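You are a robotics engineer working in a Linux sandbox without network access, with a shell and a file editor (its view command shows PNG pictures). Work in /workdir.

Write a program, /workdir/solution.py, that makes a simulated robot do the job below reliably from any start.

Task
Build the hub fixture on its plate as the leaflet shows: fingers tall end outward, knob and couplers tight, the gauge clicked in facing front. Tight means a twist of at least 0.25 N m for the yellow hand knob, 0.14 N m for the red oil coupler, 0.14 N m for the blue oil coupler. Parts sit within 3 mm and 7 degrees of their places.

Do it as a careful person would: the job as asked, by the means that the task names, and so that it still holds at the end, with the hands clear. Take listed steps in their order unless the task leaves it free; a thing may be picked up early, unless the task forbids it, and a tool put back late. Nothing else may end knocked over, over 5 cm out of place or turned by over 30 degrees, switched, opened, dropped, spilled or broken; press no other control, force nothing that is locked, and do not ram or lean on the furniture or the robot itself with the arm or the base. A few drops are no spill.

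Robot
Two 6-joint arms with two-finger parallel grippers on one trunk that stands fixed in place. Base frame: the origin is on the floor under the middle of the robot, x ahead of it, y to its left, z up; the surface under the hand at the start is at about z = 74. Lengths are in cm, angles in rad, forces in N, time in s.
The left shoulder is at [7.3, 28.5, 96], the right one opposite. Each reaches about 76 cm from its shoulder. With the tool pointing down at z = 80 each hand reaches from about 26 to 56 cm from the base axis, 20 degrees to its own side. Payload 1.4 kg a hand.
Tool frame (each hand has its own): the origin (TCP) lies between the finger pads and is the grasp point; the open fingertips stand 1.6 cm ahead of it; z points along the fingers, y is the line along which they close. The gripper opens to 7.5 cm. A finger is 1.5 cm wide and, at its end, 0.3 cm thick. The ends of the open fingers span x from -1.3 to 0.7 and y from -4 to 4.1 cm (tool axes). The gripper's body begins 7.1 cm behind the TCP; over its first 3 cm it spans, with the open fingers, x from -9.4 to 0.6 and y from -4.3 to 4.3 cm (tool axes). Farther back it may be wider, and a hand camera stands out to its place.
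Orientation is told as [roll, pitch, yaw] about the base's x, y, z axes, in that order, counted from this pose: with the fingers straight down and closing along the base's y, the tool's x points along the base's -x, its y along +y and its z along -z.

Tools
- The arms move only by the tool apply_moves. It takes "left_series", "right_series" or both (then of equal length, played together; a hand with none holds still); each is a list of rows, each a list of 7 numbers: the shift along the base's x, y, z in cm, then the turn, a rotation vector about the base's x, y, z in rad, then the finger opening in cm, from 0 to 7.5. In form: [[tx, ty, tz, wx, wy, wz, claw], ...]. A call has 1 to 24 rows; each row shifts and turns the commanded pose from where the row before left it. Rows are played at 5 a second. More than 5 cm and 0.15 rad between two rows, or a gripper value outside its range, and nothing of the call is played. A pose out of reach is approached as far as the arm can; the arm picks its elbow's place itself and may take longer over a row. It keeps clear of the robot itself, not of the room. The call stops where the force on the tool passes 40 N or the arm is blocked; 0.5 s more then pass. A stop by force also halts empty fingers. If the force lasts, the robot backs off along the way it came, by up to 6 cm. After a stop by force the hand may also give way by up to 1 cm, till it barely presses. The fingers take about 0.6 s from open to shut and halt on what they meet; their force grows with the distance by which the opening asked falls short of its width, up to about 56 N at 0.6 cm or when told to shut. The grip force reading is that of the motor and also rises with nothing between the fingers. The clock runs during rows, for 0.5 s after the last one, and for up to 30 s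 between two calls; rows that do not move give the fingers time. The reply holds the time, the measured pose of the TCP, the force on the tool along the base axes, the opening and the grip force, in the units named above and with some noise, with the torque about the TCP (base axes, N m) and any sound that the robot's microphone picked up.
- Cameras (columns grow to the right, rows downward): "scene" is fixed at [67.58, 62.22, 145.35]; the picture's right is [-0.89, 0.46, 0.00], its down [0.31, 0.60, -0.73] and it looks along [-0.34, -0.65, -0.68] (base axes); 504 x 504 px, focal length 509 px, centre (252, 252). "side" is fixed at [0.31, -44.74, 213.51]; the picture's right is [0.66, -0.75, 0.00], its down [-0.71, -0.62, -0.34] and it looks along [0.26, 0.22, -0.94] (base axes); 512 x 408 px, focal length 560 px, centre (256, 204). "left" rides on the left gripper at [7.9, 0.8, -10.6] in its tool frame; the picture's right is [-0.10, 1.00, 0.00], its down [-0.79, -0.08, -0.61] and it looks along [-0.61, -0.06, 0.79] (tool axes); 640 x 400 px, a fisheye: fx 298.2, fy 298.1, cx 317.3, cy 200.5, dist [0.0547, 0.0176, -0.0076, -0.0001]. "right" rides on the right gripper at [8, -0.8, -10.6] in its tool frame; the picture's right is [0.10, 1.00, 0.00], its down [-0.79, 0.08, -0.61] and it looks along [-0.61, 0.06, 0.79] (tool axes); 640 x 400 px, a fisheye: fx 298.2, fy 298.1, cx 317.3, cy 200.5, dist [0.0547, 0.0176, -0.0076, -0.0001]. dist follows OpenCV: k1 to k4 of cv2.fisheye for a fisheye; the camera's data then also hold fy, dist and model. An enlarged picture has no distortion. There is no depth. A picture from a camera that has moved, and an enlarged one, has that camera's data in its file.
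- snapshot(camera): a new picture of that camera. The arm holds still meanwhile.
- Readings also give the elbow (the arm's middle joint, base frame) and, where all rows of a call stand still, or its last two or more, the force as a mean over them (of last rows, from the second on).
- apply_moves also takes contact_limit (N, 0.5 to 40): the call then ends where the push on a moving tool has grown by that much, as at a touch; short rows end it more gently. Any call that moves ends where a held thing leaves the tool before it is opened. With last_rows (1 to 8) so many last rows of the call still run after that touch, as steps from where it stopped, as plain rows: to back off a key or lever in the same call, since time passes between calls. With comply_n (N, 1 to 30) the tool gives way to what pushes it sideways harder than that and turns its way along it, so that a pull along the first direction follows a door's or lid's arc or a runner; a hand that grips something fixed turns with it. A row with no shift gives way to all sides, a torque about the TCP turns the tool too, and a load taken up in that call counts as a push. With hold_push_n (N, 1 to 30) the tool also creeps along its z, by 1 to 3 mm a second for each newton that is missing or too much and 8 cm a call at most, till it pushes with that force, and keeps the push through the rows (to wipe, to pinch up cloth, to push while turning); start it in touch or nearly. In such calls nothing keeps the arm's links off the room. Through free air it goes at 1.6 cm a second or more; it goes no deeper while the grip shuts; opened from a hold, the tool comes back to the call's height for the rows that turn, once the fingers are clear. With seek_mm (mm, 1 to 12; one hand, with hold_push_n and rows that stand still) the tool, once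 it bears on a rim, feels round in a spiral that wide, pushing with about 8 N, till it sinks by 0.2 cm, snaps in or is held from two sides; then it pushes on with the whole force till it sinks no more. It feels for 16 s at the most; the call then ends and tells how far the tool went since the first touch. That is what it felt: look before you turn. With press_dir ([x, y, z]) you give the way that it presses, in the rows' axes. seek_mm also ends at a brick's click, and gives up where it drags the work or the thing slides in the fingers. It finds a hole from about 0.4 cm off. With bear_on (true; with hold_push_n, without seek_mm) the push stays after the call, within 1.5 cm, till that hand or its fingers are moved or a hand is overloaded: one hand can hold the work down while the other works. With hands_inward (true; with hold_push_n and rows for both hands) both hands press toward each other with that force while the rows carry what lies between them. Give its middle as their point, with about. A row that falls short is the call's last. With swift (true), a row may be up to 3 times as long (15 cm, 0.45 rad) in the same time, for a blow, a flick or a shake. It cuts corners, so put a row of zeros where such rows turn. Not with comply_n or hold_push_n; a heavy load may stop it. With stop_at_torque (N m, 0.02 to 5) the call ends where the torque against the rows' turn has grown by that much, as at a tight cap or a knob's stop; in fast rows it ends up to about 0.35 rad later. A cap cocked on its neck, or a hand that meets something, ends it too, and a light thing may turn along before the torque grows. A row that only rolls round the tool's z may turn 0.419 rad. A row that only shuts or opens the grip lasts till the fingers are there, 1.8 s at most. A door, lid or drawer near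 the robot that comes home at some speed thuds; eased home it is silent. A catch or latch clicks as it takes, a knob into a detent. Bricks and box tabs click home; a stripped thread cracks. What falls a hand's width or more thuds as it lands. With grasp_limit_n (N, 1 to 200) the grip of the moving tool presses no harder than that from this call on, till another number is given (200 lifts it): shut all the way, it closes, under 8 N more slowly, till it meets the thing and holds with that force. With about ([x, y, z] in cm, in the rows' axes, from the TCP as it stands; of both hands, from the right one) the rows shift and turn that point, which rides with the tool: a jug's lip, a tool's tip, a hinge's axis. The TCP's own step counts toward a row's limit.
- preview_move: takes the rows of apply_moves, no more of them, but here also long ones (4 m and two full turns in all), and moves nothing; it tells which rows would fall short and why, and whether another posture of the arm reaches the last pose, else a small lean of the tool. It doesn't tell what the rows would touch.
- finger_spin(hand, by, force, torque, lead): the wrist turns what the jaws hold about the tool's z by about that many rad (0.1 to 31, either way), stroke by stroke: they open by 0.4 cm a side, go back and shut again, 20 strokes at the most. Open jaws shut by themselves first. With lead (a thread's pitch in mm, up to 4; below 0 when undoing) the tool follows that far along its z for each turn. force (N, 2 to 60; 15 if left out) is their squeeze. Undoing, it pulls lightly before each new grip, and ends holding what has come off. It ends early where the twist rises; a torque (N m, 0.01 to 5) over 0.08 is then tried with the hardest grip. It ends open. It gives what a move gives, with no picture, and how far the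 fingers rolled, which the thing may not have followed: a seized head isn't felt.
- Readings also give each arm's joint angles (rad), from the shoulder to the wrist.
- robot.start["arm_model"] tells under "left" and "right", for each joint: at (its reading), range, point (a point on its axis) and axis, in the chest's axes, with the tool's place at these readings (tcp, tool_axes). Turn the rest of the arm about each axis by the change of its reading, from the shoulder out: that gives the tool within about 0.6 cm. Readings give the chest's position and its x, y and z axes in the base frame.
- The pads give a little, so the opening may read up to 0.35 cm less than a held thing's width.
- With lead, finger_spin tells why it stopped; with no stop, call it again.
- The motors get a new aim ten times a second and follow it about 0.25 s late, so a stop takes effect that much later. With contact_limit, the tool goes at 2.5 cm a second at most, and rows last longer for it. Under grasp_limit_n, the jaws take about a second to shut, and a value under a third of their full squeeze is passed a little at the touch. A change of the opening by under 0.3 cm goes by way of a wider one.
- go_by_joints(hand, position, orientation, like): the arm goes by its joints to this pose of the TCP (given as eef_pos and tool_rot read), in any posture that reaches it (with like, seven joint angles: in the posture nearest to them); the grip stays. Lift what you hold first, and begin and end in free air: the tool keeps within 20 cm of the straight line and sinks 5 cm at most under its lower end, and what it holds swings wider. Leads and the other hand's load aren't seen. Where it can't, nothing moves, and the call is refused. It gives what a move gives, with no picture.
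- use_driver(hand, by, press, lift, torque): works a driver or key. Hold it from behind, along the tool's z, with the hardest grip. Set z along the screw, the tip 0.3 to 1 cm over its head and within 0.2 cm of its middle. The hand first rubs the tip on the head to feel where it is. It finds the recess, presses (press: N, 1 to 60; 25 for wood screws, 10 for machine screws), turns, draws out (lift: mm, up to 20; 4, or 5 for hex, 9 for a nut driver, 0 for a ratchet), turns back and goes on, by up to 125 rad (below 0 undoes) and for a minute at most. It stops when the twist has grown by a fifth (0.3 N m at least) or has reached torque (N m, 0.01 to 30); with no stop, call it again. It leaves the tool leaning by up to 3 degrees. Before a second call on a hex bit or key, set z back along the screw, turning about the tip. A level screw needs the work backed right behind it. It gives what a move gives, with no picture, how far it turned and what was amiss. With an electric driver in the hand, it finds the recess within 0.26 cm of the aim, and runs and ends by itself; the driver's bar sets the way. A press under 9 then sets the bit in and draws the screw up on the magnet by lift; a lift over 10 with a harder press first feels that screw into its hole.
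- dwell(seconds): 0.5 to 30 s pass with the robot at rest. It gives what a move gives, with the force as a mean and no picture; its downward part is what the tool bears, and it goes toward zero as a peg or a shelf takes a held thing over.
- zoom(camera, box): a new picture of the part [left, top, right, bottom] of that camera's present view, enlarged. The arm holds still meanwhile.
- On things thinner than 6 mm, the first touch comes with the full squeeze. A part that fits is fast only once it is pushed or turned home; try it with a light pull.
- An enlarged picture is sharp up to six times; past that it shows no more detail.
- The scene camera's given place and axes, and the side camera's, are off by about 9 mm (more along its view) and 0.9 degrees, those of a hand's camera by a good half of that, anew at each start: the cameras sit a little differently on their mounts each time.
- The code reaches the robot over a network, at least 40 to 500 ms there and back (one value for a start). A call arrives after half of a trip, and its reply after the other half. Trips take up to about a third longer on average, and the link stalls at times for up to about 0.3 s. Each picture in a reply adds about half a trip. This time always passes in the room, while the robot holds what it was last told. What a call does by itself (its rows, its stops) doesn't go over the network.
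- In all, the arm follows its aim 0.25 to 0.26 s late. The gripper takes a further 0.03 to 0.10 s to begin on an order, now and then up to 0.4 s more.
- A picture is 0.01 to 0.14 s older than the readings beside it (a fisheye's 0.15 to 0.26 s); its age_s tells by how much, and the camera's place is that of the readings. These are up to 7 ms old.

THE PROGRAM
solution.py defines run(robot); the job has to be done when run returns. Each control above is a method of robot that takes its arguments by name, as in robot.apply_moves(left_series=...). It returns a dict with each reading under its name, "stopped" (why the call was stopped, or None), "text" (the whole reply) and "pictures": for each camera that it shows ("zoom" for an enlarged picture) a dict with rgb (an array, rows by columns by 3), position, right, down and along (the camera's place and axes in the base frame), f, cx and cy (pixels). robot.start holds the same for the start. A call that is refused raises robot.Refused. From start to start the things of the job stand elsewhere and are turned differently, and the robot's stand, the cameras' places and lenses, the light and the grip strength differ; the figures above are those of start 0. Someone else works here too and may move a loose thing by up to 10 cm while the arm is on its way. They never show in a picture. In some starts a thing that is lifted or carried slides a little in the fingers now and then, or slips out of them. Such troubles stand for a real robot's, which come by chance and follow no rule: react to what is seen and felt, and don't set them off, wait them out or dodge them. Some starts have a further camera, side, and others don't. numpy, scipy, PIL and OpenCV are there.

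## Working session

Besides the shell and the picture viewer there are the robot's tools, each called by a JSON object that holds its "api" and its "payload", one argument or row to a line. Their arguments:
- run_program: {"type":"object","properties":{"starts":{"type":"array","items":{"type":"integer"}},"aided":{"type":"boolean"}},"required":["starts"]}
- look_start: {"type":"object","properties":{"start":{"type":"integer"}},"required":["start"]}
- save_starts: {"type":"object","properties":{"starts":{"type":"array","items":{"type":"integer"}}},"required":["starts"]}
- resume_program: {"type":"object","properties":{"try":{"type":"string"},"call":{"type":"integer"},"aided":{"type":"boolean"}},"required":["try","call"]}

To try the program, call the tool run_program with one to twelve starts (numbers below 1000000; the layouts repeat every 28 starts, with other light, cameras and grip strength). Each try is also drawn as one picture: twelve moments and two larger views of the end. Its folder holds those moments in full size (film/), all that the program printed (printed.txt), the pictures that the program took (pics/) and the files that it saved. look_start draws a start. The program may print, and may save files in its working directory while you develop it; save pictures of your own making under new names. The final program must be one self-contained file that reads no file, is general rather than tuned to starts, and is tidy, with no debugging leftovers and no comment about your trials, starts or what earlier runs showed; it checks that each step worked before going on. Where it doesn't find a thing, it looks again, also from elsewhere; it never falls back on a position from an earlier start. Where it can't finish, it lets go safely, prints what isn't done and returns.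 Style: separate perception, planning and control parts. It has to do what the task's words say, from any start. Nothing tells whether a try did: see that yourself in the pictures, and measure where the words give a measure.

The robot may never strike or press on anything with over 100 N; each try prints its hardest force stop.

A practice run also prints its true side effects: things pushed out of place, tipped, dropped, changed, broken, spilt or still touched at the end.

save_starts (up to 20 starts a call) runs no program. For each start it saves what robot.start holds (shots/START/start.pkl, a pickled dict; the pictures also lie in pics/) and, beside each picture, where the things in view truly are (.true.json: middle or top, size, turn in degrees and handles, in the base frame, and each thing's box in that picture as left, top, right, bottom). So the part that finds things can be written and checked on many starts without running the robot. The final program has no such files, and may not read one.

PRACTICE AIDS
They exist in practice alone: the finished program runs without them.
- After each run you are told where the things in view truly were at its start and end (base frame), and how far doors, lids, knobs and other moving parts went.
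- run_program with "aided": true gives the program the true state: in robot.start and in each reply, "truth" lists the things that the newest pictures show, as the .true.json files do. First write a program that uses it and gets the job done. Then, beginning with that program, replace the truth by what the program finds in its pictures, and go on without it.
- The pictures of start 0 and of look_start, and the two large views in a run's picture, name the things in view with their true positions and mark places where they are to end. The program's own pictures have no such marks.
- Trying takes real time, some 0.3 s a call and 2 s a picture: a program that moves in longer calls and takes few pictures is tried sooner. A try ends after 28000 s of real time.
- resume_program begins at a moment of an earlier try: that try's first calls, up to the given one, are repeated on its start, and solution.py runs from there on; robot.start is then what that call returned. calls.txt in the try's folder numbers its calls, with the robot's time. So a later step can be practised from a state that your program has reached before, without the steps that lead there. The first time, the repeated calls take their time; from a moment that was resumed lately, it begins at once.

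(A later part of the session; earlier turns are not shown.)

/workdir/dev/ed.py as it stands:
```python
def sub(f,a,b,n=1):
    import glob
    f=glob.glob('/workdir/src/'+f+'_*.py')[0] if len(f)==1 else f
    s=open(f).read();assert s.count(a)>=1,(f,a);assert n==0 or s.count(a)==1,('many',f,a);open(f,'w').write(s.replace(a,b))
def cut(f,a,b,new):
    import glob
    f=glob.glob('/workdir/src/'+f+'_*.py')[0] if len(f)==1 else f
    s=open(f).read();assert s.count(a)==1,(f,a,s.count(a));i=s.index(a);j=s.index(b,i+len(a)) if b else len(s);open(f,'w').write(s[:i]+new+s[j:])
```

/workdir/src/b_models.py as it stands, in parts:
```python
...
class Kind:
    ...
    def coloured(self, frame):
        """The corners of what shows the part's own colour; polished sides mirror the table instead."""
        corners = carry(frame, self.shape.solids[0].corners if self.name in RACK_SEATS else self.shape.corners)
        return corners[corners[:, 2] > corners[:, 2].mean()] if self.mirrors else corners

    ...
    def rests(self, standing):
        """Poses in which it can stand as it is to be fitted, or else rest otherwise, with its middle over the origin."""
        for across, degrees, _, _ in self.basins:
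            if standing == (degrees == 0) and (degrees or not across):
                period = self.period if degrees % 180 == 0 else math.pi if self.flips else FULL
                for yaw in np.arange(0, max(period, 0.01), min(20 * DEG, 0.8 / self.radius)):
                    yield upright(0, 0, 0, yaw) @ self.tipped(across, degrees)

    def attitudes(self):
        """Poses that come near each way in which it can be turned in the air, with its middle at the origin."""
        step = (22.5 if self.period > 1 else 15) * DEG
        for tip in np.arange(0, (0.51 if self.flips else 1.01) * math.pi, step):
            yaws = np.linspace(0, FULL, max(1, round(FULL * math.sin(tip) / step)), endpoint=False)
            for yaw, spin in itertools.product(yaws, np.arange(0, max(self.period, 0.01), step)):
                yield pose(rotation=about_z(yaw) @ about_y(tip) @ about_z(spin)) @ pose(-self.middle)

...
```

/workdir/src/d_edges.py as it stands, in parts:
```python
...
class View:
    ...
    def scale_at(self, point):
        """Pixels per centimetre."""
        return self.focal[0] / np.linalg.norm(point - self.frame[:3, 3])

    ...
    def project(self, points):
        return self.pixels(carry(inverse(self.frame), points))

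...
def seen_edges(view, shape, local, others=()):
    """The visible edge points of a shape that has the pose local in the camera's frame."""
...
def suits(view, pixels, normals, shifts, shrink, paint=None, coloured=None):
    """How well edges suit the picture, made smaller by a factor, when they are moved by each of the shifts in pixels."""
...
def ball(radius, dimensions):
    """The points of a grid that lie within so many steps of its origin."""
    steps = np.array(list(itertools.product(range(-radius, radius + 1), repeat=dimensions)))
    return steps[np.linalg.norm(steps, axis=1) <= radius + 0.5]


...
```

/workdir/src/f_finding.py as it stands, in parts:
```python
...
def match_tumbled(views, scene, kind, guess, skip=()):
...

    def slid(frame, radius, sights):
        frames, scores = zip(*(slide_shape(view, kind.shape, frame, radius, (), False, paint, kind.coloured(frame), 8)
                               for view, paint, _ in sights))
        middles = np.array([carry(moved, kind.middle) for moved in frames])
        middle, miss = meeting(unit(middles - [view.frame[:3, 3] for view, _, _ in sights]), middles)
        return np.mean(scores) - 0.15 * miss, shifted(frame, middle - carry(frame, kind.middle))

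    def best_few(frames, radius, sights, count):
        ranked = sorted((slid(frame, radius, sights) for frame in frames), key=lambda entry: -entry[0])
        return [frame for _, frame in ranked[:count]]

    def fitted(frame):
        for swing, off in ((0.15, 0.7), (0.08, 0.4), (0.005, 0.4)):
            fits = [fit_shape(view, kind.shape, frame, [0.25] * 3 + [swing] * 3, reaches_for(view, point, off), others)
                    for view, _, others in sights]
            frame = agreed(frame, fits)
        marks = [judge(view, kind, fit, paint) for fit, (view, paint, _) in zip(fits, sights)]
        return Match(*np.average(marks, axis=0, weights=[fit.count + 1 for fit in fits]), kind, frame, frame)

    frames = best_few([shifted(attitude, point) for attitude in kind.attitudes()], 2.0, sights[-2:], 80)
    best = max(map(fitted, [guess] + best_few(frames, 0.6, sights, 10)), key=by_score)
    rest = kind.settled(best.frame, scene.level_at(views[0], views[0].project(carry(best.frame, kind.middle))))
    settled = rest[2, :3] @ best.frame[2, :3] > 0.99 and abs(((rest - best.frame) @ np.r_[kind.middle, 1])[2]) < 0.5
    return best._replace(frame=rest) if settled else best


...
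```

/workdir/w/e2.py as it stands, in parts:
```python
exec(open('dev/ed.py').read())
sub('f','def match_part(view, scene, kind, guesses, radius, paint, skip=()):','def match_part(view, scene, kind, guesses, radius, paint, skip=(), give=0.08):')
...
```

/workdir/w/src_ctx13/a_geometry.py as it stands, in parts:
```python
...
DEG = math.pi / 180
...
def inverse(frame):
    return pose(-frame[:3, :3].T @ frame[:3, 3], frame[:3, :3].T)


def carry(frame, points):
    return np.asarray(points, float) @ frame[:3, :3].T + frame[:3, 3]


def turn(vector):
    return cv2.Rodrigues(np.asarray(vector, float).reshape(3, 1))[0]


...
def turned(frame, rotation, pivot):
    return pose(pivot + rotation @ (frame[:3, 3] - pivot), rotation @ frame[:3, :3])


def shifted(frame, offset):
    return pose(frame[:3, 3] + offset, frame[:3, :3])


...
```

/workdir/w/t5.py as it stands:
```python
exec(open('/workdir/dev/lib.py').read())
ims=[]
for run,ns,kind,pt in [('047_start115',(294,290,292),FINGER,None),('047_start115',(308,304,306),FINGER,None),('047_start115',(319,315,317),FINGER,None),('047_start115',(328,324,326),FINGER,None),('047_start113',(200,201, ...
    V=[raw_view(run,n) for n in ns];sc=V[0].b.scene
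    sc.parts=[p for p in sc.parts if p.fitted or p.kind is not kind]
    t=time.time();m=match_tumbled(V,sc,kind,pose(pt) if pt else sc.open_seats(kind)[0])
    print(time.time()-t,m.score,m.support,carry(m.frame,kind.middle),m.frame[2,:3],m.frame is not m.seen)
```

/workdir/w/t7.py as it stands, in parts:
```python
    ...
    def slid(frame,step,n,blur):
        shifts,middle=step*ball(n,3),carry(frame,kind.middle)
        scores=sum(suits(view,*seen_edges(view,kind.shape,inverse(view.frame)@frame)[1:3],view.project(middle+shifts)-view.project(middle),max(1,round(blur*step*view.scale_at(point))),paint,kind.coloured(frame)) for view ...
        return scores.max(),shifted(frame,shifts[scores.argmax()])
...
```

```bash
cd /workdir; cat src/m_screwing.py src/n_run.py
```

```text
class Wrench:
    """Turns a part in the hand about its upright axis, stroke by stroke."""

    STEP = 7.5 * DEG

    def __init__(self, scene, load):
        self.load, self.arm, self.tool = load, load.arm, load.tool_for(load.seat)
        self.opening, self.needed = min(OPEN, load.width + 1.7), TIGHT[load.kind]
        self.height, self.angle, self.idle = load.height, 0.0, [0.06]
        back, forth = (self._reach(scene, sign) for sign in (1, -1))
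        steps = min(20, back + forth)
        steps -= steps % 6 if load.kind.period and steps >= 6 else 0
        self.last = -self.STEP * round(steps * forth / max(1, back + forth))
        self.first = self.last + self.STEP * steps
        log("span", self.first / DEG, self.last / DEG)  #D

    def _joints(self, angle, height):
        return self.arm.linkage.joints(shifted(turned(self.tool, about_z(angle), self.load.seat[:3, 3]), height * UP))

    def _reach(self, scene, sign):
        """For how many steps the open hand can swing this way."""
        for steps, height in itertools.product(range(1, 21), (self.height, -0.2)):
            joints = self._joints(sign * steps * self.STEP, height)
            if self.arm.linkage.margin(joints) < 0.06 or posture_room(scene, self.arm.linkage, joints, self.opening,
                                                                      skip=[self.load.part], enough=0.1) < 0:
                return steps - 1
        return 20

    def swing(self, angle, push=0.0, free=False, **options):
        angles = np.linspace(self.angle, angle, 1 + max(1, round(abs(angle - self.angle) / self.STEP)))[1:]
        try:
            self.arm.follow([self._joints(each, self.height - push) for each in angles], free=free, **options)
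        finally:
            self.angle = yaw_of(self.arm.tool @ inverse(self.tool))

    def catch(self):
        """Start the thread and try it with a light pull; gives whether it holds."""
        self.swing(min(self.first, self.last + 75 * DEG), 0.6)
        self.swing(self.last, 0.7)
        self.height = min(self.height, self.load.height)
        self.swing(self.last, -1.4)
        risen = self.load.height - self.height
        log("catch", self.height, risen, self.arm.reply[self.arm.side + "_ft_force"])  #D
        self.swing(self.last if risen < 0.65 else 0.0, 0 if risen < 0.65 else -1.4)
        return risen < 0.65

    def regrip(self):
        self.arm.lift = 0.0
        self.arm.grip(self.opening)
        self.swing(self.first, free=True)
        self.arm.grip(0)
        if not self.load.gripped:
            raise Trouble(f"the pads do not find the {self.load.kind.name}")

    @property
    def twist(self):
        """The torque that the part bears, less what the joints' friction adds to the reading."""
        return self.arm.torque - np.median(self.idle)

    def stroke(self):
        """Turn as far as the hand can; gives whether the part has begun to resist."""
        start, resists = self.angle, False
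        try:
            self.swing(self.last, 0.3, stop_at_torque=self.needed + 0.1)
            resists = self.twist > self.needed
            self.idle += [] if resists else [self.arm.torque]
        except Stopped:
            resists = True
        self.height = max(0.0, self.height - PITCH * (start - self.angle) / FULL)
        log("stroke", self.angle / DEG, self.height, self.load.offset, self.arm.torque, self.arm.gap)  #D
        return resists

    def tighten(self):
        """Go on in small steps until the twist is well over what is needed or the pads slip; gives the twist."""
        twists = []
        if self.angle < self.last + 20 * DEG:
            self.regrip()
        for aim in np.arange(self.angle - 4 * DEG, self.last, -4 * DEG)[:10]:
            self.swing(aim)
            twists.append(self.twist)
            if len(twists) > 1 and min(twists[-2:]) > 1.4 * self.needed + 0.08:
                break
            if len(twists) > 3 and max(twists[-2:]) < 0.6 * self.needed:
                break
        log("tighten", np.array(twists), np.median(self.idle))  #D
        return max(map(min, twists, twists[1:]), default=0.0)

    def run_home(self):
        """Screw the part down and tighten it; gives the twist that it has borne."""
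        for _ in range(math.ceil(FULL * (self.height / PITCH + 4) / max(self.first - self.last, self.STEP))):
            self.regrip()
            twist = self.tighten() if self.stroke() else 0.0
            if twist > 1.25 * self.needed + 0.04:
                return twist
        raise Trouble(f"the {self.load.kind.name} does not come tight")


class Fitter(Handler):
    """Putting parts into their seats and seeing that they sit."""

    def sight_fixture(self, view, point):
        """The small motion that takes the fixture, near a point, to where this picture shows it."""
        frame, spread = pose(point), np.array([0.2, 0.2, 0.15, 0.004, 0.004, 0.005])
        shape, others = self.scene.assembly(frame)
        fit = fit_shape(view, shape, frame, spread, reaches_for(view, point, 0.6), others)
        if fit.support < 0.55:
            guess = slide_shape(view, shape, frame, 1.0, others, level=False)[0]
            second = fit_shape(view, shape, guess, 2 * spread, reaches_for(view, point, 0.3), others, prior=frame)
            log("  base again", fit.support, second.support)  #D
            fit = second if second.support > fit.support + 0.04 else fit
        note(view, "base", [(shape, fit.frame)], fit.support, fit.count, others=others)  #D
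        log("base", fit.support, fit.count, twist_of(inverse(frame) @ fit.frame))  #D
        return fit.frame @ inverse(frame) if fit.support > 0.4 else np.eye(4)

    def sight_hang(self, view):
        """See how the load sits in the hand over its seat, and that it still hangs well enough to go in."""
        self.sight_load(view)
        if lean_of(inverse(self.load.goal) @ self.load.frame) > 13 * DEG:
            raise Trouble(f"the {self.load.kind.name} has swung in the hand")

    def line_up(self, hold):
        """Bring the load over its seat, and see from there how it is held and where the seat is."""
        load, rim = self.load, RIMS[self.load.kind][0]
        self.bring(hold.frame, rim + 1.3)
        view = load.arm.look(carry(hold.frame, (0, 0, rim + 1.0)), max(13, 3.5 * load.kind.radius))
        load.goal = pose(hold.site.frame[:3, 3], hold.frame[:3, :3])
        self.sight_hang(view)
        load.seat = self.sight_fixture(view, carry(load.goal, (0, 0, rim))) @ load.goal

    def sight_touch(self, rim):
        """Look again while the load rests on a rim, where both are equally far from the camera."""
        load, point = self.load, carry(self.load.goal, (0, 0, rim))
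        view = load.arm.look(point + 0.8 * UP, max(11, 3.5 * load.kind.radius))
        seat, others = self.sight_fixture(view, point) @ load.goal, self.scene.screens(view, point, [load.part])
        fit = fit_resting(view, load.kind, load.frame, seat[2, 3] + rim, others)
        note(view, "touch", [(load.kind.shape, fit.frame)], fit.support, fit.count, others=others)  #D
        log("  touch", fit.support, fit.count, "off", (fit.frame - seat)[:2, 3], twist_of(inverse(seat) @ fit.frame)[3:] / DEG, "read", load.offset, "held moves", (fit.frame - load.frame)[:3, 3], "seat moves", (seat - load.seat)[:3, 3])  #D
        load.seat = seat
        if fit.support > 0.6 and fit.count > 12:
            load.held = inverse(load.arm.tool) @ fit.frame
        elif fit.count > 40 and load.kind is not BODY:
            self.sight_hang(view)

    def stir(self, aim, radius, spin, push):
        """Rub the load round over a pose, pushing it straight down on whatever it rests on with so many newtons."""
        load, arm, shares = self.load, self.load.arm, np.linspace(0, 1, 17)[1:]
        tools = [load.tool_for(aim @ upright(size * radius * math.cos(angle), size * radius * math.sin(angle), 0,
                                             size * spin * math.sin(1.5 * angle)), load.height)
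                 for size, angle in zip(np.minimum(1, 1.3 * np.sin(math.pi * shares)), 2 * FULL * shares)]
        tools += [load.tool_for(aim, load.height - deeper) for deeper in (0.25, 0.5)]
        arm.lift = load.kind.weight - push
        try:
            arm.follow([arm.linkage.joints(tool) for tool in tools], free=False)
        finally:
            arm.lift = load.kind.weight
        log("  stir", push, radius, load.offset, twist_of(inverse(aim) @ load.frame)[3:] / DEG, arm.reply[arm.side + "_ft_force"])  #D

    def enter(self, rim, attempts, depth=0.42):
        """Come down on a rim this high above the seat, farther out with each attempt; gives whether the load passes."""
        load, arm, bias = self.load, self.load.arm, np.zeros(3)
        if load.height > rim + 2:
            arm.glide(load.tool_for(load.seat, rim + 0.7), step=0.8, free=False)
        for attempt in attempts:
            angle, radius = 2.4 * attempt, 0.06 * math.sqrt(max(0, attempt - 1))
            aim = shifted(load.seat, (radius * math.cos(angle), radius * math.sin(angle), 0))
            arm.descend(load.tool_for(shifted(aim, bias)), rim + 1.0, rim + 0.25, free=False)
            hover = (load.frame - aim)[:3, 3]  #D
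            arm.glide(load.tool_for(shifted(aim, bias), rim - 0.8), step=0.4, free=False)
            log("  dab", rim, "hover", hover, "end", (load.frame - aim)[:3, 3], "bias", bias[:2], twist_of(inverse(aim) @ load.frame)[3:] / DEG, arm.reply[arm.side + "_ft_force"])  #D
            if load.height > rim + 0.6:
                return False
            bias -= 0.5 * (load.frame - aim)[:3, 3] * (1, 1, 0)
            if load.height > rim - depth:
                self.stir(aim, 0.3 + 0.1 * (attempt % 4), 2.5 * DEG * (load.kind.period > 1), 1.8)
            if load.height < rim - depth:
                return True
            if load.kind not in TIGHT:
                self.sight_touch(rim)
        return False

    def bottom_out(self):
        """Push the load down lightly, wiggling it if it sticks; gives whether it has reached the seat."""
        load = self.load
        load.arm.glide(load.tool_for(load.seat, -0.7), step=0.4, free=False)
        for push in (2, 3.5, 5):
            if load.height > 0.3 and np.linalg.norm(load.offset[:2]) < 0.65:
                self.stir(load.seat, 0.3, 1.5 * DEG, push)
        log("after", twist_of(inverse(load.seat) @ load.frame), load.arm.reply[load.arm.side + "_ft_force"])  #D
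        return load.height < 0.45

    def click_in(self):
        """Press the load home until it is heard to latch, and try it with a light pull."""
        load, arm = self.load, self.load.arm
        for push in (6, 8.5, 11, 14):
            with contextlib.suppress(Stopped):
                self.stir(load.seat, 0.0 if arm.sounds else 0.15, 0.0, push)
            if arm.sounds:
                break
        home = load.height
        for arm.lift in (0.0, load.kind.weight + 4):
            arm.glide(load.tool_for(load.seat), free=False)
        log("click", push, arm.sounds, home, load.height, arm.reply[arm.side + "_ft_force"])  #D
        arm.lift = load.kind.weight
        return load.height < home + 0.03 * push + 0.5

    def insert(self, hold):
        """Lower the load into its seat and let go of it."""
        load = self.load
        for round_ in range(3):
            self.line_up(hold)
            load.arm.sounds = 0
            if (all(self.enter(rim, range(4 * round_, 4 * round_ + 4)) for rim in RIMS[load.kind])
                    and self.bottom_out() and (load.kind is not GAUGE or self.click_in())):
                return self.release(hold.opening, hold.site.rise)
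            load.arm.rise(self.clearance(load))
        raise Trouble(f"the {load.kind.name} does not go in")

    def screw_in(self, hold):
        """Start the load on its thread, screw it down and tighten it."""
        load, arm = self.load, self.load.arm
        for round_ in range(4):
            self.line_up(hold)
            for attempt in range(3 * round_, 3 * round_ + 3):
                self.enter(RIMS[load.kind][0], [attempt], 0.26)
                arm.glide(load.tool_for(load.seat), step=0.4, free=False)
                wrench = Wrench(self.scene, load)
                if wrench.catch():
                    self.load = None
                    load.part.move(hold.site.frame)
                    print(f"{load.kind.name} tightened to {wrench.run_home():.2f} N m")
                    arm.grip(wrench.opening)
                    return arm.rise(hold.site.rise)
            arm.rise(self.clearance(load))
        raise Trouble(f"the thread of the {load.kind.name} does not catch")

    def seen_at(self, arm, part):
        """How a part that should be in its seat appears from where the arm stands: how surely, and its offset."""
        kind, others = part.kind, self.scene.outlines([part, self.scene.fixed["stand"]])
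        view = arm.look(part.middle, max(12, 3 * kind.radius))
        seat = self.sight_fixture(view, part.middle) @ part.frame
        spin = 0.3 if kind is KNOB else 0.02
        fit = fit_shape(view, kind.shape, seat, level_stiffness(seat, 0.04, 0.3, 0.02, spin),
                        reaches_for(view, part.middle, 0.6), others)
        shown = min(1.0, shown_share(view, kind, seat, others) / 0.75) * (fit.count > 20)
        if fit.support < 0.62 and shown > 0.7 and not self.scene.spitted(seat):
            cocked = fit_cocked(view, kind, seat, others)
            log("  cocked", fit.support, cocked.support, twist_of(inverse(seat) @ cocked.frame))  #D
            fit = cocked if cocked.support > fit.support + 0.1 else fit
        note(view, "seated", [(kind.shape, fit.frame)], fit.support, fit.count, float(shown), others=others)  #D
        log("seated", kind.name, fit.support, fit.count, twist_of(inverse(seat) @ fit.frame), float(shown))  #D
        return shown * fit.support, inverse(seat) @ fit.frame

    def check(self, arm, part):
        """Make sure that a part sits in its seat, from other sides too if in doubt; else it is loose or lost again."""
        scene, kind, best = self.scene, part.kind, (0.0, None)
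        fast, top = kind in FASTENED, carry(part.frame, (0, 0, kind.height))
        part.fitted, skip = False, [part] + [scene.fixed["plate"]] * bool(scene.spitted(part.frame))
        for swing in (None, 30 * DEG, -45 * DEG, 90 * DEG):
            if swing is not None and not self.visit(arm, plan_view(scene, arm.linkage, top, 20, 55 * DEG, swing, skip=skip)):
                continue
            surety, offset = self.seen_at(arm, part)
            if surety > 0.55 and np.linalg.norm(offset[:3, 3]) < 0.23 + 0.15 * fast and lean_of(offset) < 4 * DEG:
                part.fitted = True
                return
            best = max(best, (surety, offset), key=lambda entry: entry[0])
        if fast:
            part.fitted = True
            return print(f"the {kind.name} holds, but the pictures do not show it fully home")
        if best[0] > 0.55:
            part.move(part.frame @ best[1])
        if best[0] < 0.8:
            self.reconsider(arm, part)
        raise Trouble(f"the {kind.name} does not sit in its place")

    def abandon(self):
        """Give up the load; one that was lost right over its seat may well have slid into it."""
        load, part = self.load, self.load.part
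        seats = [seat for seat in self.scene.open_seats(load.kind) if np.linalg.norm((seat - load.frame)[:2, 3]) < 1.5]
        super().abandon()
        if seats and load.kind not in FASTENED:
            load.arm.rise(self.clearance(load))
            part.move(seats[0])
            self.scene.parts.append(part)
            with contextlib.suppress(Trouble):
                self.check(load.arm, part)

    def review(self, kind):
        """Check all fitted parts of a kind once more, from above."""
        self.go_above(self.busy, carry(self.scene.plate, (0, 0, STUD_HEIGHT / 2)), self.scene.parts)
        for part in [part for part in self.scene.parts if part.kind is kind]:
            self.check(self.busy, part)


class Builder(Fitter):
    """Goes through the leaflet's steps in their order."""

    def __init__(self, robot):
        super().__init__(robot)
        self.vetted = {}

    def plan(self, kind):
        """The next move: one for a part of this kind, unless a later part must first be put within reach."""
        scene = self.scene
        for part in scene.parts:
            if (not part.fitted and part.kind is not kind and len(part.failed) + len(part.blocked) < 3
                    and np.linalg.norm(part.middle - self.vetted.get(part, 0)) > 1.5):
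                move = plan_rescue(self.arms, scene, part)
                if move.take:
                    return move
                self.vetted[part] = part.middle
        astray = [part for part in scene.loose(kind) if np.linalg.norm((part.frame - scene.plate)[:2, 3]) < 8]
        for bold, seat in itertools.product((False, True), scene.open_seats(kind)):
            move = plan_move(self.arms, astray or scene.loose(kind), Site(scene, kind, seat, seat=True, bold=bold), bold)
            if move.take:
                return move
        for part in scene.loose(kind):
            self.forget(part)
        raise Hopeless(f"no way is found to bring a {kind.name} to its place")

    def carry_out(self, move):
        """Take a part and leave it on the table or in its seat."""
        arm, part, leave = move.take.arm, move.take.site.part, move.leave
        log("== plan", part.kind.name, move.cost, arm.side, move.take.opening, "tilt", math.acos(min(1, -(move.leave.frame @ move.leave.grip.tool)[2, 2])) / DEG, move.take.grip.cost, "up", (move.leave.frame - move.leave.site.frame)[2, 3], "roll", lean_of(move.leave.frame) / DEG, "direct" if move.leave.site.seat else "relay", part.frame[:3, 3], lean_of(part.frame) / DEG)  #D
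        if not self.take(move.take):
            return
        if np.linalg.norm((self.load.grip.tool - leave.grip.tool)[:3], axis=0).max() > 0.3:
            leave.site.skip.append(part)
            leave = leave.site.hold(arm, self.load.grip) or leave
            log("  new leave", leave.cost, leave is move.leave)  #D
        if not leave.site.seat:
            return self.set_down(leave)
        (self.screw_in if part.kind in TIGHT else self.insert)(leave)
        part.move(leave.site.frame)
        self.check(arm, part)

    def advance(self, kind):
        """Make one move toward fitting the parts of this kind."""
        if not self.scene.loose(kind):
            self.search()
            if not self.scene.loose(kind):
                raise Hopeless(f"no {kind.name} is to be found")
        move = self.plan(kind)
        try:
            self.carry_out(move)
        except Trouble:
            move.take.site.part.failed.append(move.take.grip.tool)
            raise
        if kind is FINGER and not self.scene.open_seats(kind):
            self.review(kind)

    def step(self, kind):
        """Fit all parts of a kind, getting over troubles as long as there is hope."""
        troubled, hope = False, 3
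        for _ in range(18 + 4 * COUNTS[kind]):
            try:
                if troubled:
                    self.recover()
                troubled = False
                if not self.scene.open_seats(kind) or not hope:
                    break
                checkpoint(self)  #D
                self.advance(kind)
            except Trouble as trouble:
                print(f"{kind.name}: {trouble}")
                log("!!", trouble)  #D
                troubled, hope = True, hope - isinstance(trouble, Hopeless)
        if self.scene.open_seats(kind):
            raise Trouble(f"giving up on the {kind.name}")

    def build(self):
        self.survey()
        for kind in SEATS:
            self.step(kind)

    def withdraw(self):
        """Leave nothing in the hands and take both arms away from the work."""
        if self.load:
            self.last_seen = None
            self.recover()
        for arm in sorted(self.arms, key=lambda arm: arm is not self.busy):
            self.park(arm)

    def undone(self):
        if "plate" not in self.scene.fixed:
            return [kind.name for kind in SEATS]
        return [f"{len(self.scene.open_seats(kind))} x {kind.name}" for kind in SEATS if self.scene.open_seats(kind)]


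def run(robot):
    Spy.robot, robot = robot, Spy()  #D
    builder = Builder(robot)
    for stage in (builder.build, builder.withdraw):
        try:
            stage()
        except (Trouble, robot.Refused) as trouble:
            print(trouble)
    undone = builder.undone()
    print("not done: " + ", ".join(undone) if undone else "the fixture is built")
```

```bash
cd /workdir; cat > /tmp/e.py <<'EOF'
exec(open('dev/ed.py').read())
cut('f','    def slid(frame, radius, sights):','    def fitted(frame):','''    def slid(frame, step, steps):
        shifts, middle = step * ball(steps, 3), carry(frame, kind.middle)
        scores = sum(suits(view, *seen_edges(view, kind.shape, inverse(view.frame) @ frame)[1:3],
                           view.project(middle + shifts) - view.project(middle),
                           max(1, round(0.35 * step * view.scale_at(point))), paint, kind.coloured(frame))
                     for view, paint, _ in sights)
        return scores.max(), shifted(frame, shifts[scores.argmax()])

    def ranked(frames, step, steps):
        return [frame for _, frame in sorted((slid(frame, step, steps) for frame in frames), key=lambda entry: -entry[0])]

    def nudged(frame):
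        middle = carry(frame, kind.middle)
        for axis in np.eye(3):
            frame = ranked([turned(frame, turn(sign * 9 * DEG * axis), middle) for sign in (0, 1, -1)], 0.17, 1)[0]
        return frame

''')
sub('f','''    frames = best_few([shifted(attitude, point) for attitude in kind.attitudes()], 2.0, sights[-2:], 80)
    best = max(map(fitted, [guess] + best_few(frames, 0.6, sights, 10)), key=by_score)
''','''    rests = [shifted(rest, -carry(rest, kind.middle)) for rest in (*kind.rests(True), *kind.rests(False))]
    frames = ranked([shifted(attitude, point) for attitude in (*kind.attitudes(), *rests)], 0.4, 4)
    frames = ranked(map(nudged, frames[:20 + len(frames) // 10]), 0.1, 1)
    best = max(map(fitted, [guess] + frames[:12]), key=by_score)
''')
EOF
python /tmp/e.py; cat dev/mk.sh; dev/mk.sh dev/hooks.py; cd w; timeout 550 python t5.py
```

```text
#!/bin/bash
cd /workdir; cat src/*.py "$@" > solution.py; python -m py_compile solution.py && wc -l solution.py
2794 solution.py
55.85160541534424 0.6688965719843668 0.8026759505277659 [ 42.576 -15.428  79.15 ] [-1.  0.  0.] True
55.877721071243286 0.7603728902967353 0.912447464495956 [ 42.205 -15.466  79.15 ] [-1.  0.  0.] True
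55.06802678108215 0.7187161281381967 0.8624594534250705 [ 42.389 -15.72   78.588] [-0.958 -0.003 -0.288] False
55.00849366188049 0.6928356758799264 0.8314028165774415 [ 42.041 -15.668  78.511] [-0.922 -0.003 -0.387] False
16.931560039520264 0.6786187598599663 0.56120873138023 [ 22.466 -50.238  75.938] [-0.782 -0.623  0.008] False
```

```bash
cd /workdir; cat dev/drop.py dev/hooks.py; cat w/t1.py | head -30; python -m pyflakes solution.py 2>&1 | head
```

```text
import random
_rng=random.Random(int(os.getcwd().split('start')[-1]));_left={k:(2 if k is FINGER else 1) for k in SEATS};_P0={DOWEL:.4,BODY:.15,FINGER:.25,PIN:.35,SPRING:.6,COLLET:.6,CONE:.6,KNOB:.6,RED_COUPLER:.45,BLUE_COUPLER:.3,GAUGE:.4}
_bring=Handler.bring
def bring(self,frame,height):
    load=self.load;arm=load.arm
    if _left[load.kind] and _rng.random()<_P0[load.kind]:
        _left[load.kind]-=1
        path=plan_route(self.scene,arm.linkage,arm.joints,arm.linkage.joints(load.tool_for(frame,height+1.2)),arm.gap,carry(load.held,load.kind.skin),[load.part])
        share=_rng.choice([0,0,0.3,0.6,0.8,0.9,1.0]);k=round(share*len(path))
        if k: arm.follow(path[:k])
        log('DROP',load.kind.name,share,carry(inverse(self.scene.plate),load.frame[:3,3]))
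        arm.grip(min(OPEN,load.width+0.5));arm.grip(0)
        raise Stopped('DROP')
    return _bring(self,frame,height)
Handler.bring=bring
Wrench.run_home=lambda self:1.0
_step=Builder.step
def step(self,kind):
    try: _step(self,kind)
    except Trouble as t:
        log('!! GIVEN UP',kind.name);print(t)
        if kind is BODY: raise
        self.scene.parts=[p for p in self.scene.parts if p.fitted or p.kind is not kind];COUNTS[kind]=sum(p.kind is kind for p in self.scene.parts)
Builder.step=step
_examine=Workshop.examine
def examine(self,arm,kind,guess,skip=()):
    m=_examine(self,arm,kind,guess,skip)
    T=Spy.truth if isinstance(Spy.truth,list) else (Spy.truth or {}).get('things',[])
    try: log('  truth',[{k:v for k,v in t.items() if k not in ('box','size','handles','boxes')} for t in T if kind.name.split()[-1] in t['name'] and np.linalg.norm(np.array(t.get('centre',t.get('top',(0,0,0))))-guess[:3,3])<9])
    except Exception as e: log('  truth?',repr(e),str(Spy.truth)[:300])
    return m
Workshop.examine=examine
import pickle,time,os
np.set_printoptions(precision=3,suppress=True,linewidth=200)
_notes=[0]
def note(view,tag,items,*info,others=()):
    im=cv2.resize(view.rgb[...,::-1],None,fx=1,fy=1);im=cv2.LUT(im,(255*(np.arange(256)/255)**0.8).astype(np.uint8))
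    for k,(shape,frame) in enumerate(items):
        if frame is None: continue
        _,px,_,_=seen_edges(view,shape,inverse(view.frame)@frame,others)
        for p in px: cv2.circle(im,(int(round(p[0]*16)),int(round(p[1]*16))),13,[(0,255,0),(0,0,255),(255,0,255),(0,255,255)][k%4],-1,cv2.LINE_AA,4)
    cv2.putText(im,f'{_notes[0]} c{Spy.calls} {tag} '+' '.join(f'{x:.2f}' if isinstance(x,float) else str(x) for x in info),(4,18),0,0.6,(0,255,255),2)
    os.makedirs('n',exist_ok=True);cv2.imwrite(f'n/{_notes[0]:03d}_{tag.replace(" ","_")}.jpg',im);raw=dict(jpg=cv2.imencode('.jpg',view.rgb,[cv2.IMWRITE_JPEG_QUALITY,96,cv2.IMWRITE_JPEG_SAMPLING_FACTOR,cv2.IMWRITE_JPEG_SAMPLING_FACTOR_444])[1],call=Spy.calls,frames=[f for _,f in items],side=view.linkage and view.linkage.mirror,errors=view.linkage and view.linkage.errors,**{k:getattr(view,k) for k in 'height width focal centre distortion given frame joints gap table_hues'.split()});pickle.dump(raw,open(f'n/{_notes[0]:03d}.pkl','wb'));_notes[0]+=1
def log(*a):
    with open('log.txt','a') as f: print(f'[{Spy.calls}]',*[f'{x:.2f}' if isinstance(x,float) else x for x in a],file=f)
class Spy:
    calls=0;robot=None;truth=None
    def __getattr__(self,name):
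        if name.startswith('__'): raise AttributeError(name)
        f=getattr(Spy.robot,name)
        if not callable(f) or name=='Refused': return f
        def call(**k):
            r=f(**k);Spy.calls+=1
            if r.get('stopped'): log('  stopped:',name,r['stopped'])
            if r.get('truth'): Spy.truth=r['truth']
            if r.get('heard'): log('  heard:',r['heard'])
            return r
        return call
_named={k:v for k,v in globals().items() if isinstance(v,(Shape,Kind))}
_named.update({k+'.shape':v.shape for k,v in list(_named.items()) if isinstance(v,Kind)})
_ids={id(v):k for k,v in _named.items()}
class _P(pickle.Pickler):
    def persistent_id(self,o):
        if isinstance(o,View): o.forget()
        if isinstance(o,Spy): return 'spy'
        if isinstance(o,type) and o.__name__ in globals() and globals()[o.__name__] is o: return 'class:'+o.__name__
        return _ids.get(id(o))
class _U(pickle.Unpickler):
    def persistent_load(self,k): return Spy() if k=='spy' else globals()[k[6:]] if k.startswith('class:') else _named[k]
def checkpoint(state,tag=''):
    with open(f'state_{Spy.calls}.pkl','wb') as f: _P(f).dump((Spy.calls,state))
    log('checkpoint',tag,'cpu',time.process_time(),'MB',__import__('resource').getrusage(0).ru_maxrss//1024,time.strftime('%H:%M:%S'))
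def restore(path):
    Spy.calls,state=_U(open(path,'rb')).load();return state
exec(open('/workdir/dev/lib.py').read())
TWIN=turned(pose(),turn(math.pi*unit(np.array([-1.,0,1]))),np.array([1.55,0,0]))
def one(v,sc,frame,skip,rad=0.5):
    paint=unexplained(v,sc,'mauve',skip)
    return match_part(v,sc,FINGER,[frame],rad,paint,skip,0.25)
for run in sys.argv[1:]:
    for tag in ('refind','confirm'):
      for n in notes(run,tag):
        v=raw_view(run,n);sc=v.b.scene;f=v.frames[0]
        if f is None: continue
        near=[p for p in sc.parts if not p.fitted and np.linalg.norm(p.middle-carry(f,FINGER.middle))<2]
        if not near or near[0].kind is not FINGER: continue
        p=near[0];lev=carry(p.frame,FINGER.shape.corners)[:,2].min()
        f=FINGER.settled(f,lev)
        a=one(v,sc,f,[p]);b=one(v,sc,FINGER.settled(f@TWIN,lev),[p],0.6)
        eye=carry(inverse(f),v.frame[:3,3])-FINGER.middle
        print(run,n,v.call,tag,'lean %3.0f'%(lean_of(f)/DEG),'az %4.0f el %3.0f'%(math.atan2(eye[1],eye[0])/DEG,math.asin(unit(eye)[2])/DEG),'own %.2f %.2f twin %.2f %.2f  d %.3f %.3f'%(a.score,a.support,b.score,b.support,a.score-b.score,a.support-b.support),'<<<' if a.score-b.score<0.03 else '',flush=True)
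python3.13: No module named pyflakes
```

```bash
cd /workdir; cat src/e_scene.py src/g_planning.py src/i_arm.py
```

```text
# =============================================================================
# The scene as far as it is known
# =============================================================================

class Thing:
    """A shape at its place in the room.

    A part also has a kind and a history: whether it has just been confirmed from above, the grips that have failed
    on it, the tool poses that did not get round it, and the spots where it was put down.
    """

    def __init__(self, shape, frame, kind=None):
        self.shape, self.kind, self.fitted, self.confirmed = shape, kind, False, False
        self.failed, self.blocked, self.landings = [], [], []
        self.move(frame)

    def distrust(self, grip, tool):
        """What it costs to try again something like that which has failed."""
        return (0.8 * sum(np.abs(failed - grip.tool).max() < 0.3 for failed in self.failed)
                + 1.0 * sum(abs(blocked[:3, 1] @ tool[:3, 1]) > 0.85 and np.linalg.norm((blocked - tool)[:3, 3]) < 4
                            for blocked in self.blocked))

    def move(self, frame):
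        corners = carry(frame, self.shape.corners)
        self.frame, self.back, self.low, self.high = frame, inverse(frame), corners.min(axis=0), corners.max(axis=0)

    @property
    def middle(self):
        return (self.low + self.high) / 2


class Scene:
    def __init__(self):
        self.fixed, self.parts = {"stand": Thing(STAND, np.eye(4))}, []

    @property
    def plate(self):
        return self.fixed["plate"].frame

    def set_plate(self, frame):
        """Put the plate at this pose, and the things around it where they belong on the bench."""
        self.fixed["plate"] = Thing(PLATE, frame)
        for name, (shape, x, y) in BENCH_PLAN.items():
            self.fixed[name] = Thing(shape, frame @ pose((x, y, -PLATE_THICKNESS)))

    def things(self, skip=()):
        return [thing for thing in [*self.fixed.values(), *self.parts] if thing not in skip]

    def assembly(self, frame):
        """The plate and the fitted parts as one shape in this frame, and the things that do not belong to it."""
        shape, members = Shape(1.0), [self.fixed["plate"]] + [part for part in self.parts if part.fitted]
        for member in members:
            shape.add(member.shape, inverse(frame) @ member.frame)
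        return shape, self.outlines(members + [self.fixed["stand"]])

    def grown(self, last):
        """The fixed things, and the fixture as it will be when the last part of this kind is due."""
        scene, kinds = Scene(), list(SEATS)
        scene.fixed = self.fixed
        scene.parts = [Thing(kind.shape, seat) for kind in kinds[:kinds.index(last) + 1]
                       for seat in self.plate @ SEATS[kind]][:-1]
        return scene

    def open_seats(self, kind):
        taken = [part.frame[:3, 3] for part in self.parts if part.kind is kind and part.fitted]
        return [seat for seat in self.plate @ SEATS[kind]
                if all(np.linalg.norm(seat[:3, 3] - place) > 1 for place in taken)]

    def level_at(self, view, pixel):
        """The height of the flat surface on which a part rests that shows at this pixel."""
        others = [part for part in self.parts if part.kind is not BODY or not part.fitted]
        others += [self.fixed["stand"], self.fixed["leaflet"]]
        for level in TABLE_Z + np.array([PLATE_THICKNESS + MANIFOLD_HEIGHT, PLATE_THICKNESS + DISC_HEIGHT, RACK_HEIGHT, 1.5]):
            below = view.on_level(pixel, level + 0.7) - 0.8 * UP
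            if self.room(below[None], np.zeros(1), others) < 0:
                return level
        return TABLE_Z

    def spitted(self, frame):
        """How far a part in this pose must rise to come well off the stud; zero if it is not on it."""
        x, y, z = carry(inverse(self.plate), frame[:3, 3])
        return STUD_HEIGHT + 1.5 - z if math.hypot(x, y) < 1.5 else 0.0

    def rack_seat(self, name):
        return self.fixed["rack"].frame @ pose((0, RACK_SEATS[name], RACK_HEIGHT))

    def loose(self, kind):
        return [part for part in self.parts if part.kind is kind and not part.fitted]

    def room(self, points, wanted, skip=(), enough=2.0):
        """The least distance from the points to anything, less what each wants; at most enough."""
        columns, things = np.ascontiguousarray(points.T), self.things(skip)
        low, high = (columns - wanted).min(axis=1), (columns + wanted).max(axis=1)
        room = min(enough, low[2] - TABLE_Z)
        lows, highs = np.array([thing.low for thing in things]), np.array([thing.high for thing in things])
        for thing in itertools.compress(things, np.maximum(lows - high, low - highs).max(axis=1) < room):
            near = outside_box(columns, thing.low, thing.high) < wanted + room
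            if near.any():
                room = thing.shape.room(thing.back[:3, :3] @ columns[:, near] + thing.back[:3, 3:], wanted[near], room)
        return room

    def outlines(self, skip=()):
        return [(thing.shape, thing.frame) for thing in self.things(skip)]

    def on_table(self, points, margin):
        local = carry(inverse(self.plate), points)[..., :2]
        return ((local > TABLE_SPAN[0] + margin) & (local < TABLE_SPAN[1] - margin)).all(axis=-1)

    def screens(self, view, point, skip=(), width=3.0):
        """The things that may stand between a camera and what lies within width of a point."""
        eye = view.frame[:3, 3]
        line = np.linspace(point, eye, 25)
        return [(thing.shape, thing.frame) for thing in self.things([*skip, self.fixed["stand"]])
                if np.maximum(thing.low - line, line - thing.high).max(axis=1).min() < width]

    def has_place_for(self, kind, frame, skip=()):
        core = carry(frame, kind.balance + 0.6 * (kind.skin - kind.balance))
        return self.room(core, np.zeros(len(core)), skip) > 0

    def admit(self, match, perched=False):
        """Take in a part unless something else is in its place; a perched one may have sunk into the fixture's holes."""
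        holed = [self.fixed["plate"]] + [part for part in self.parts if part.kind is BODY and part.fitted]
        if self.has_place_for(match.kind, match.frame, holed if perched else ()):
            self.parts.append(Thing(match.kind.shape, match.frame, match.kind))
            self.parts[-1].confirmed = perched

    def hidden(self, eye, points, skip=(), margin=0.1):
        hidden = np.zeros(len(points), bool)
        for thing in self.things(skip):
            hidden |= thing.shape.hides(carry(thing.back, eye), carry(thing.back, points), margin)
        return hidden


# =============================================================================
# Planning: postures, routes and viewpoints
# =============================================================================

CAMERA_TILT = 37.6 * DEG
SELF_MARGIN = 0.6
PARKED = np.array([-0.35, -0.25, 1.7, 1.35, 1.57, 0.0])


def tool_pose(position, yaw, tilt=0.0):
    """Fingers down, their back toward yaw, their tips swung that way by tilt."""
    return pose(position, about_z(yaw) @ about_y(-tilt) @ TOOL_DOWN)


def posture_room(scene, linkage, joints, gap, load=None, skip=(), enough=2.0):
    """The room that is left around the arm, the hand and its load (points in the tool frame).

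    The robot also keeps a margin to its own stand, and goes by its readings for that.
    """
    tool = linkage.tool(joints)
    points, wanted = hand_skin(round(gap * 2 + 0.49) / 2)
    room = scene.room((tool[:3, :3] @ points.T + tool[:3, 3:]).T, wanted, skip, enough)
    if tool[0, 3] < STAND_EDGE + 18:
        told = linkage.told_pose(joints)
        room = STAND.room(told[:3, :3] @ points.T + told[:3, 3:], np.full(len(points), SELF_MARGIN), room)
    if load is not None:
        room = scene.room(carry(tool, load), np.zeros(len(load)), skip, room)
    limbs = linkage.limbs(joints)
    return scene.room(limbs, np.full(len(limbs), 5.0), skip, room)


def joint_line(start, end, step=0.1):
    return list(np.linspace(start, end, 1 + max(1, math.ceil(np.abs(end - start).max() / step)))[1:])


def plan_route(scene, linkage, start, goal, gap, load=None, skip=()):
    """A joint path that rises as far as it must to keep clear of everything; else the one with most room."""
    def raised(joints, height):
        tool = linkage.tool(joints)
        inward = unit((linkage.shoulder - tool[:3, 3]) * (1, 1, 0))
        for share in (0, 0.2, 0.4, 0.7):
            higher = linkage.joints(shifted(tool, height * (UP + share * inward)))
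            if linkage.margin(higher) > 0.03:
                return higher
        return np.clip(joints - (0, height / 50, 0, 0, 0, 0), JOINT_LOW, JOINT_HIGH)

    def room(joints):
        return posture_room(scene, linkage, joints, gap, load, skip, 2.5)

    wanted, best = min(2.5, room(start), room(goal)) - 0.2, (-np.inf, None)
    for height in (0, 4, 8, 13, 19):
        corners = [start, raised(start, height), raised(goal, height), goal] if height else [start, goal]
        path = sum((joint_line(*leg) for leg in zip(corners, corners[1:])), [])
        least = min(room(joints) for before, after in zip([start] + path, path)
                    for joints in ((before + after) / 2, after))
        if least >= wanted:
            return path
        best = max(best, (least, path), key=lambda entry: entry[0])
    return best[1]


def plan_view(scene, linkage, target, distance, elevation, swing, gap=OPEN, skip=()):
    """Joints for a clear look at the target: as nearly as may be from this elevation and this far off the arm's heading."""
    heading = math.atan2(*(target - linkage.shoulder)[1::-1])
    choices = itertools.product(np.arange(-12, 13) * 15 * DEG, np.arange(35, 106, 10) * DEG, (1.0, 1.25, 0.85))
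    for turn_by, rise, scale in sorted(choices, key=lambda choice: abs(choice[0] - swing)
                                       + 2.5 * abs(choice[1] - elevation) + 2 * abs(choice[2] - 1)):
        azimuth = heading + turn_by
        eye = target + scale * distance * about_z(azimuth) @ (-math.cos(rise), 0, math.sin(rise))
        tool = tool_pose((0, 0, 0), azimuth, math.pi / 2 - rise - CAMERA_TILT + 20 * DEG)
        tool = shifted(tool, eye - carry(tool, linkage.mount[:3, 3]))
        joints = linkage.joints(tool)
        if (linkage.margin(joints) > 0.08 and joints[2] > linkage.straightest and tool[2, 3] > TABLE_Z + 10
                and np.linalg.norm((tool[:3, 3] - linkage.shoulder)[:2]) > 20
                and not scene.hidden(eye, target[None], skip)[0]
                and posture_room(scene, linkage, joints, gap, enough=2.5) >= 2.5):
            return joints
    return None


# =============================================================================
# Control: one arm with its gripper and camera
# =============================================================================

RUN_UP = np.array([0.012, 0, 0, 0, 0.012, 0.012])
TIP = np.array([0.0, 0.0, 1.2])
DETAIL = 38.0
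FRICTION_LAG = np.array([0.005, 0.013, 0.007, 0.006, 0.006, 0.005])


class Trouble(Exception):
    """A step that cannot be done as planned."""


class Stopped(Trouble):
    """The robot has cut a call short."""


class Hopeless(Trouble):
    """A step for which no way is known at all."""


def told_tool(reply, side):
    rotation = Rotation.from_euler("xyz", reply[side + "_tool_rot"]).as_matrix() @ TOOL_DOWN
    return pose(reply[side + "_eef_pos"], rotation)


class Arm:
    """Moves an arm along joint paths, leading each joint by the lag that its friction causes."""

    def __init__(self, robot, side):
        self.robot, self.side = robot, side
        self.lens = View(robot.start["pictures"][side])
        self.linkage = Linkage(side, inverse(told_tool(robot.start, side)) @ self.lens.given)
        self._read(robot.start)
        self.opening, self.table_hues = OPEN, table_hues(self.lens, np.float32((0.42, 0.04, 4.9)))
        self.point, self.lift, self.sag, self.sounds = TIP, 0.0, np.zeros(6), 0
        self.resume()

    def _read(self, reply):
        self.reply = reply
        self.joints = self.linkage.told_joints(told_tool(reply, self.side))
        self.gap = reply[self.side + "_finger_gap"]

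    @property
    def tool(self):
        return self.linkage.tool(self.joints)

    @property
    def torque(self):
        """The torque on the tool about the upright, in N m."""
        return self.reply[self.side + "_wrist_torque"][2]

    def resume(self):
        """Go on from where the arm stands, as the robot does after it has cut a call short."""
        self.command, self.heading = self.joints.copy(), np.zeros(6)

    def _rows(self, start, end):
        """The fewest even steps between two joint commands that rows can take."""
        for count in itertools.count(1):
            aims = np.linspace(start, end, count + 1)
            tools = [self.linkage.told_pose(aim) for aim in aims]
            steps = np.array([np.r_[(after - before)[:3, 3], turn_vector(after[:3, :3] @ before[:3, :3].T)]
                              for before, after in zip(tools, tools[1:])])
            if (np.linalg.norm(steps.reshape(-1, 2, 3), axis=2) < (4.9, 0.148)).all():
                return [step + [float(self.opening)] for step in steps.tolist()], list(aims[1:])

    def play(self, commands, **options):
        """Send joint commands as rows."""
        pieces = [self._rows(start, end) for start, end in zip([self.command] + list(commands), commands)]
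        rows, aims = (sum(lists, []) for lists in zip(*pieces))
        for first in range(0, len(rows), 24):
            self._read(self.robot.apply_moves(**{self.side + "_series": rows[first:first + 24]}, **options))
            self.command = aims[min(first + 24, len(rows)) - 1]
            self.sounds += bool(self.reply.get("heard"))
            if self.reply["stopped"]:
                self.resume()
                raise Stopped(self.reply["stopped"])

    def follow(self, path, free=True, **options):
        """Go through the joint readings of the path; in free air the sag is learnt on the way."""
        if min(map(self.linkage.margin, path)) < min(0.0, self.linkage.margin(self.joints)) - 0.03:
            raise Trouble(f"a pose is out of the {self.side} arm's reach")
        commands, last = [], self.joints
        for joints in path:
            self.heading = np.where(np.abs(joints - last) > 0.001, np.sign(joints - last), self.heading)
            lead = self.linkage.give(joints, self.point, self.lift * UP) if self.lift else 0
            commands.append(np.clip(joints + self.sag + lead + FRICTION_LAG * self.heading,
                                    JOINT_LOW - (0, 0, 0.1, 0, 0, 0), JOINT_HIGH))
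            last = joints
        self.play(commands + commands[-1:], **options)
        if free and np.abs(last - self.joints).max() > 0.06:
            log("  resume", last - self.joints)  #D
            self.command, self.heading = self.joints + self.sag, np.zeros(6)
        elif free:
            sag = self.sag + 0.6 * (last - self.joints)
            self.sag = np.clip(sag, -0.04, 0.04)
            self.command = self.command + self.sag - sag

    def glide(self, *tools, step=2.0, **options):
        """Go through poses of the tool in straight lines."""
        path = []
        for start, end in zip((self.tool, *tools), tools):
            shift, swing = np.linalg.norm(twist_of(inverse(start) @ end).reshape(2, 3), axis=1)
            count = max(1, math.ceil(max(shift / step, swing / 0.1)))
            path += [self.linkage.joints(blend(start, end, (index + 1) / count)) for index in range(count)]
        self.follow(path, **options)

    def descend(self, tool, high, low=0.0, step=0.45, free=True, way=UP):
        """Come down in a straight line from high above a pose to low above it.

        The joints that stand still on the way down are first run up to their places from one side.
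        """
        def above(height):
            return self.linkage.joints(shifted(tool, height * way))

        lift = max(0.0, min(0.7, tool[2, 3] + high - self.tool[2, 3]))
        path = [self.linkage.joints(shifted(self.tool, lift * way))]
        path += [above(high) - share * RUN_UP for share in (1, 0.5, 0)]
        path += [above(height) for height in np.linspace(high, low, 1 + math.ceil((high - low) / step))[1:]]
        self.follow(path, free=free)

    def rise(self, height):
        """Go straight up, as far as the arm's reach lets it."""
        path = [self.linkage.joints(shifted(self.tool, up * UP)) for up in np.linspace(0, height, 1 + math.ceil(height))[1:]]
        least = min(0.0, self.linkage.margin(self.joints) - 0.02)
        path = list(itertools.takewhile(lambda joints: self.linkage.margin(joints) > least, path))
        if path:
            self.follow(path)

    def grip(self, opening, force=200):
        self.opening = float(np.clip(opening, 0, OPEN))
        self.play([self.command] * 3, grasp_limit_n=force)

    def _shoot(self, point, width):
        if point is None:
            return View(self.robot.snapshot(camera=self.side)["pictures"][self.side])
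        whole = self.lens
        whole.frame = self.linkage.camera(self.joints)
        size = np.array([whole.width, whole.height])
        half = 0.5 * width * whole.focal[0] / np.linalg.norm(point - whole.frame[:3, 3])
        half = int(np.clip(half, 40, size.min() / 2))
        centre = np.clip(whole.project(point), half, size - half).astype(int)
        box = [*(centre - half).tolist(), *(centre + half).tolist()]
        return View(self.robot.zoom(camera=self.side, box=box)["pictures"]["zoom"])

    def look(self, point=None, width=10.0):
        """A picture of the hand's camera, enlarged to about this width around the point if one is given.

        A picture is older than its readings, so it is taken again if they show that the arm had not come to rest.
        """
        for _ in range(4):
            view, before = self._shoot(point, width), self.tool
            self.joints = self.linkage.told_joints(view.given @ inverse(self.linkage.told_mount))
            if np.linalg.norm((self.tool - before)[:3, 3]) < 0.13:
                break
            log("  moving", (self.tool - before)[:3, 3])  #D
        self.table_hues = table_hues(view, self.table_hues)
        view.linkage, view.joints, view.gap, view.table_hues = self.linkage, self.joints, self.gap, self.table_hues
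        view.locate()
        if point is not None and view.scale_at(point) > DETAIL:
            view.shrink(DETAIL / view.scale_at(point))
        return view
```

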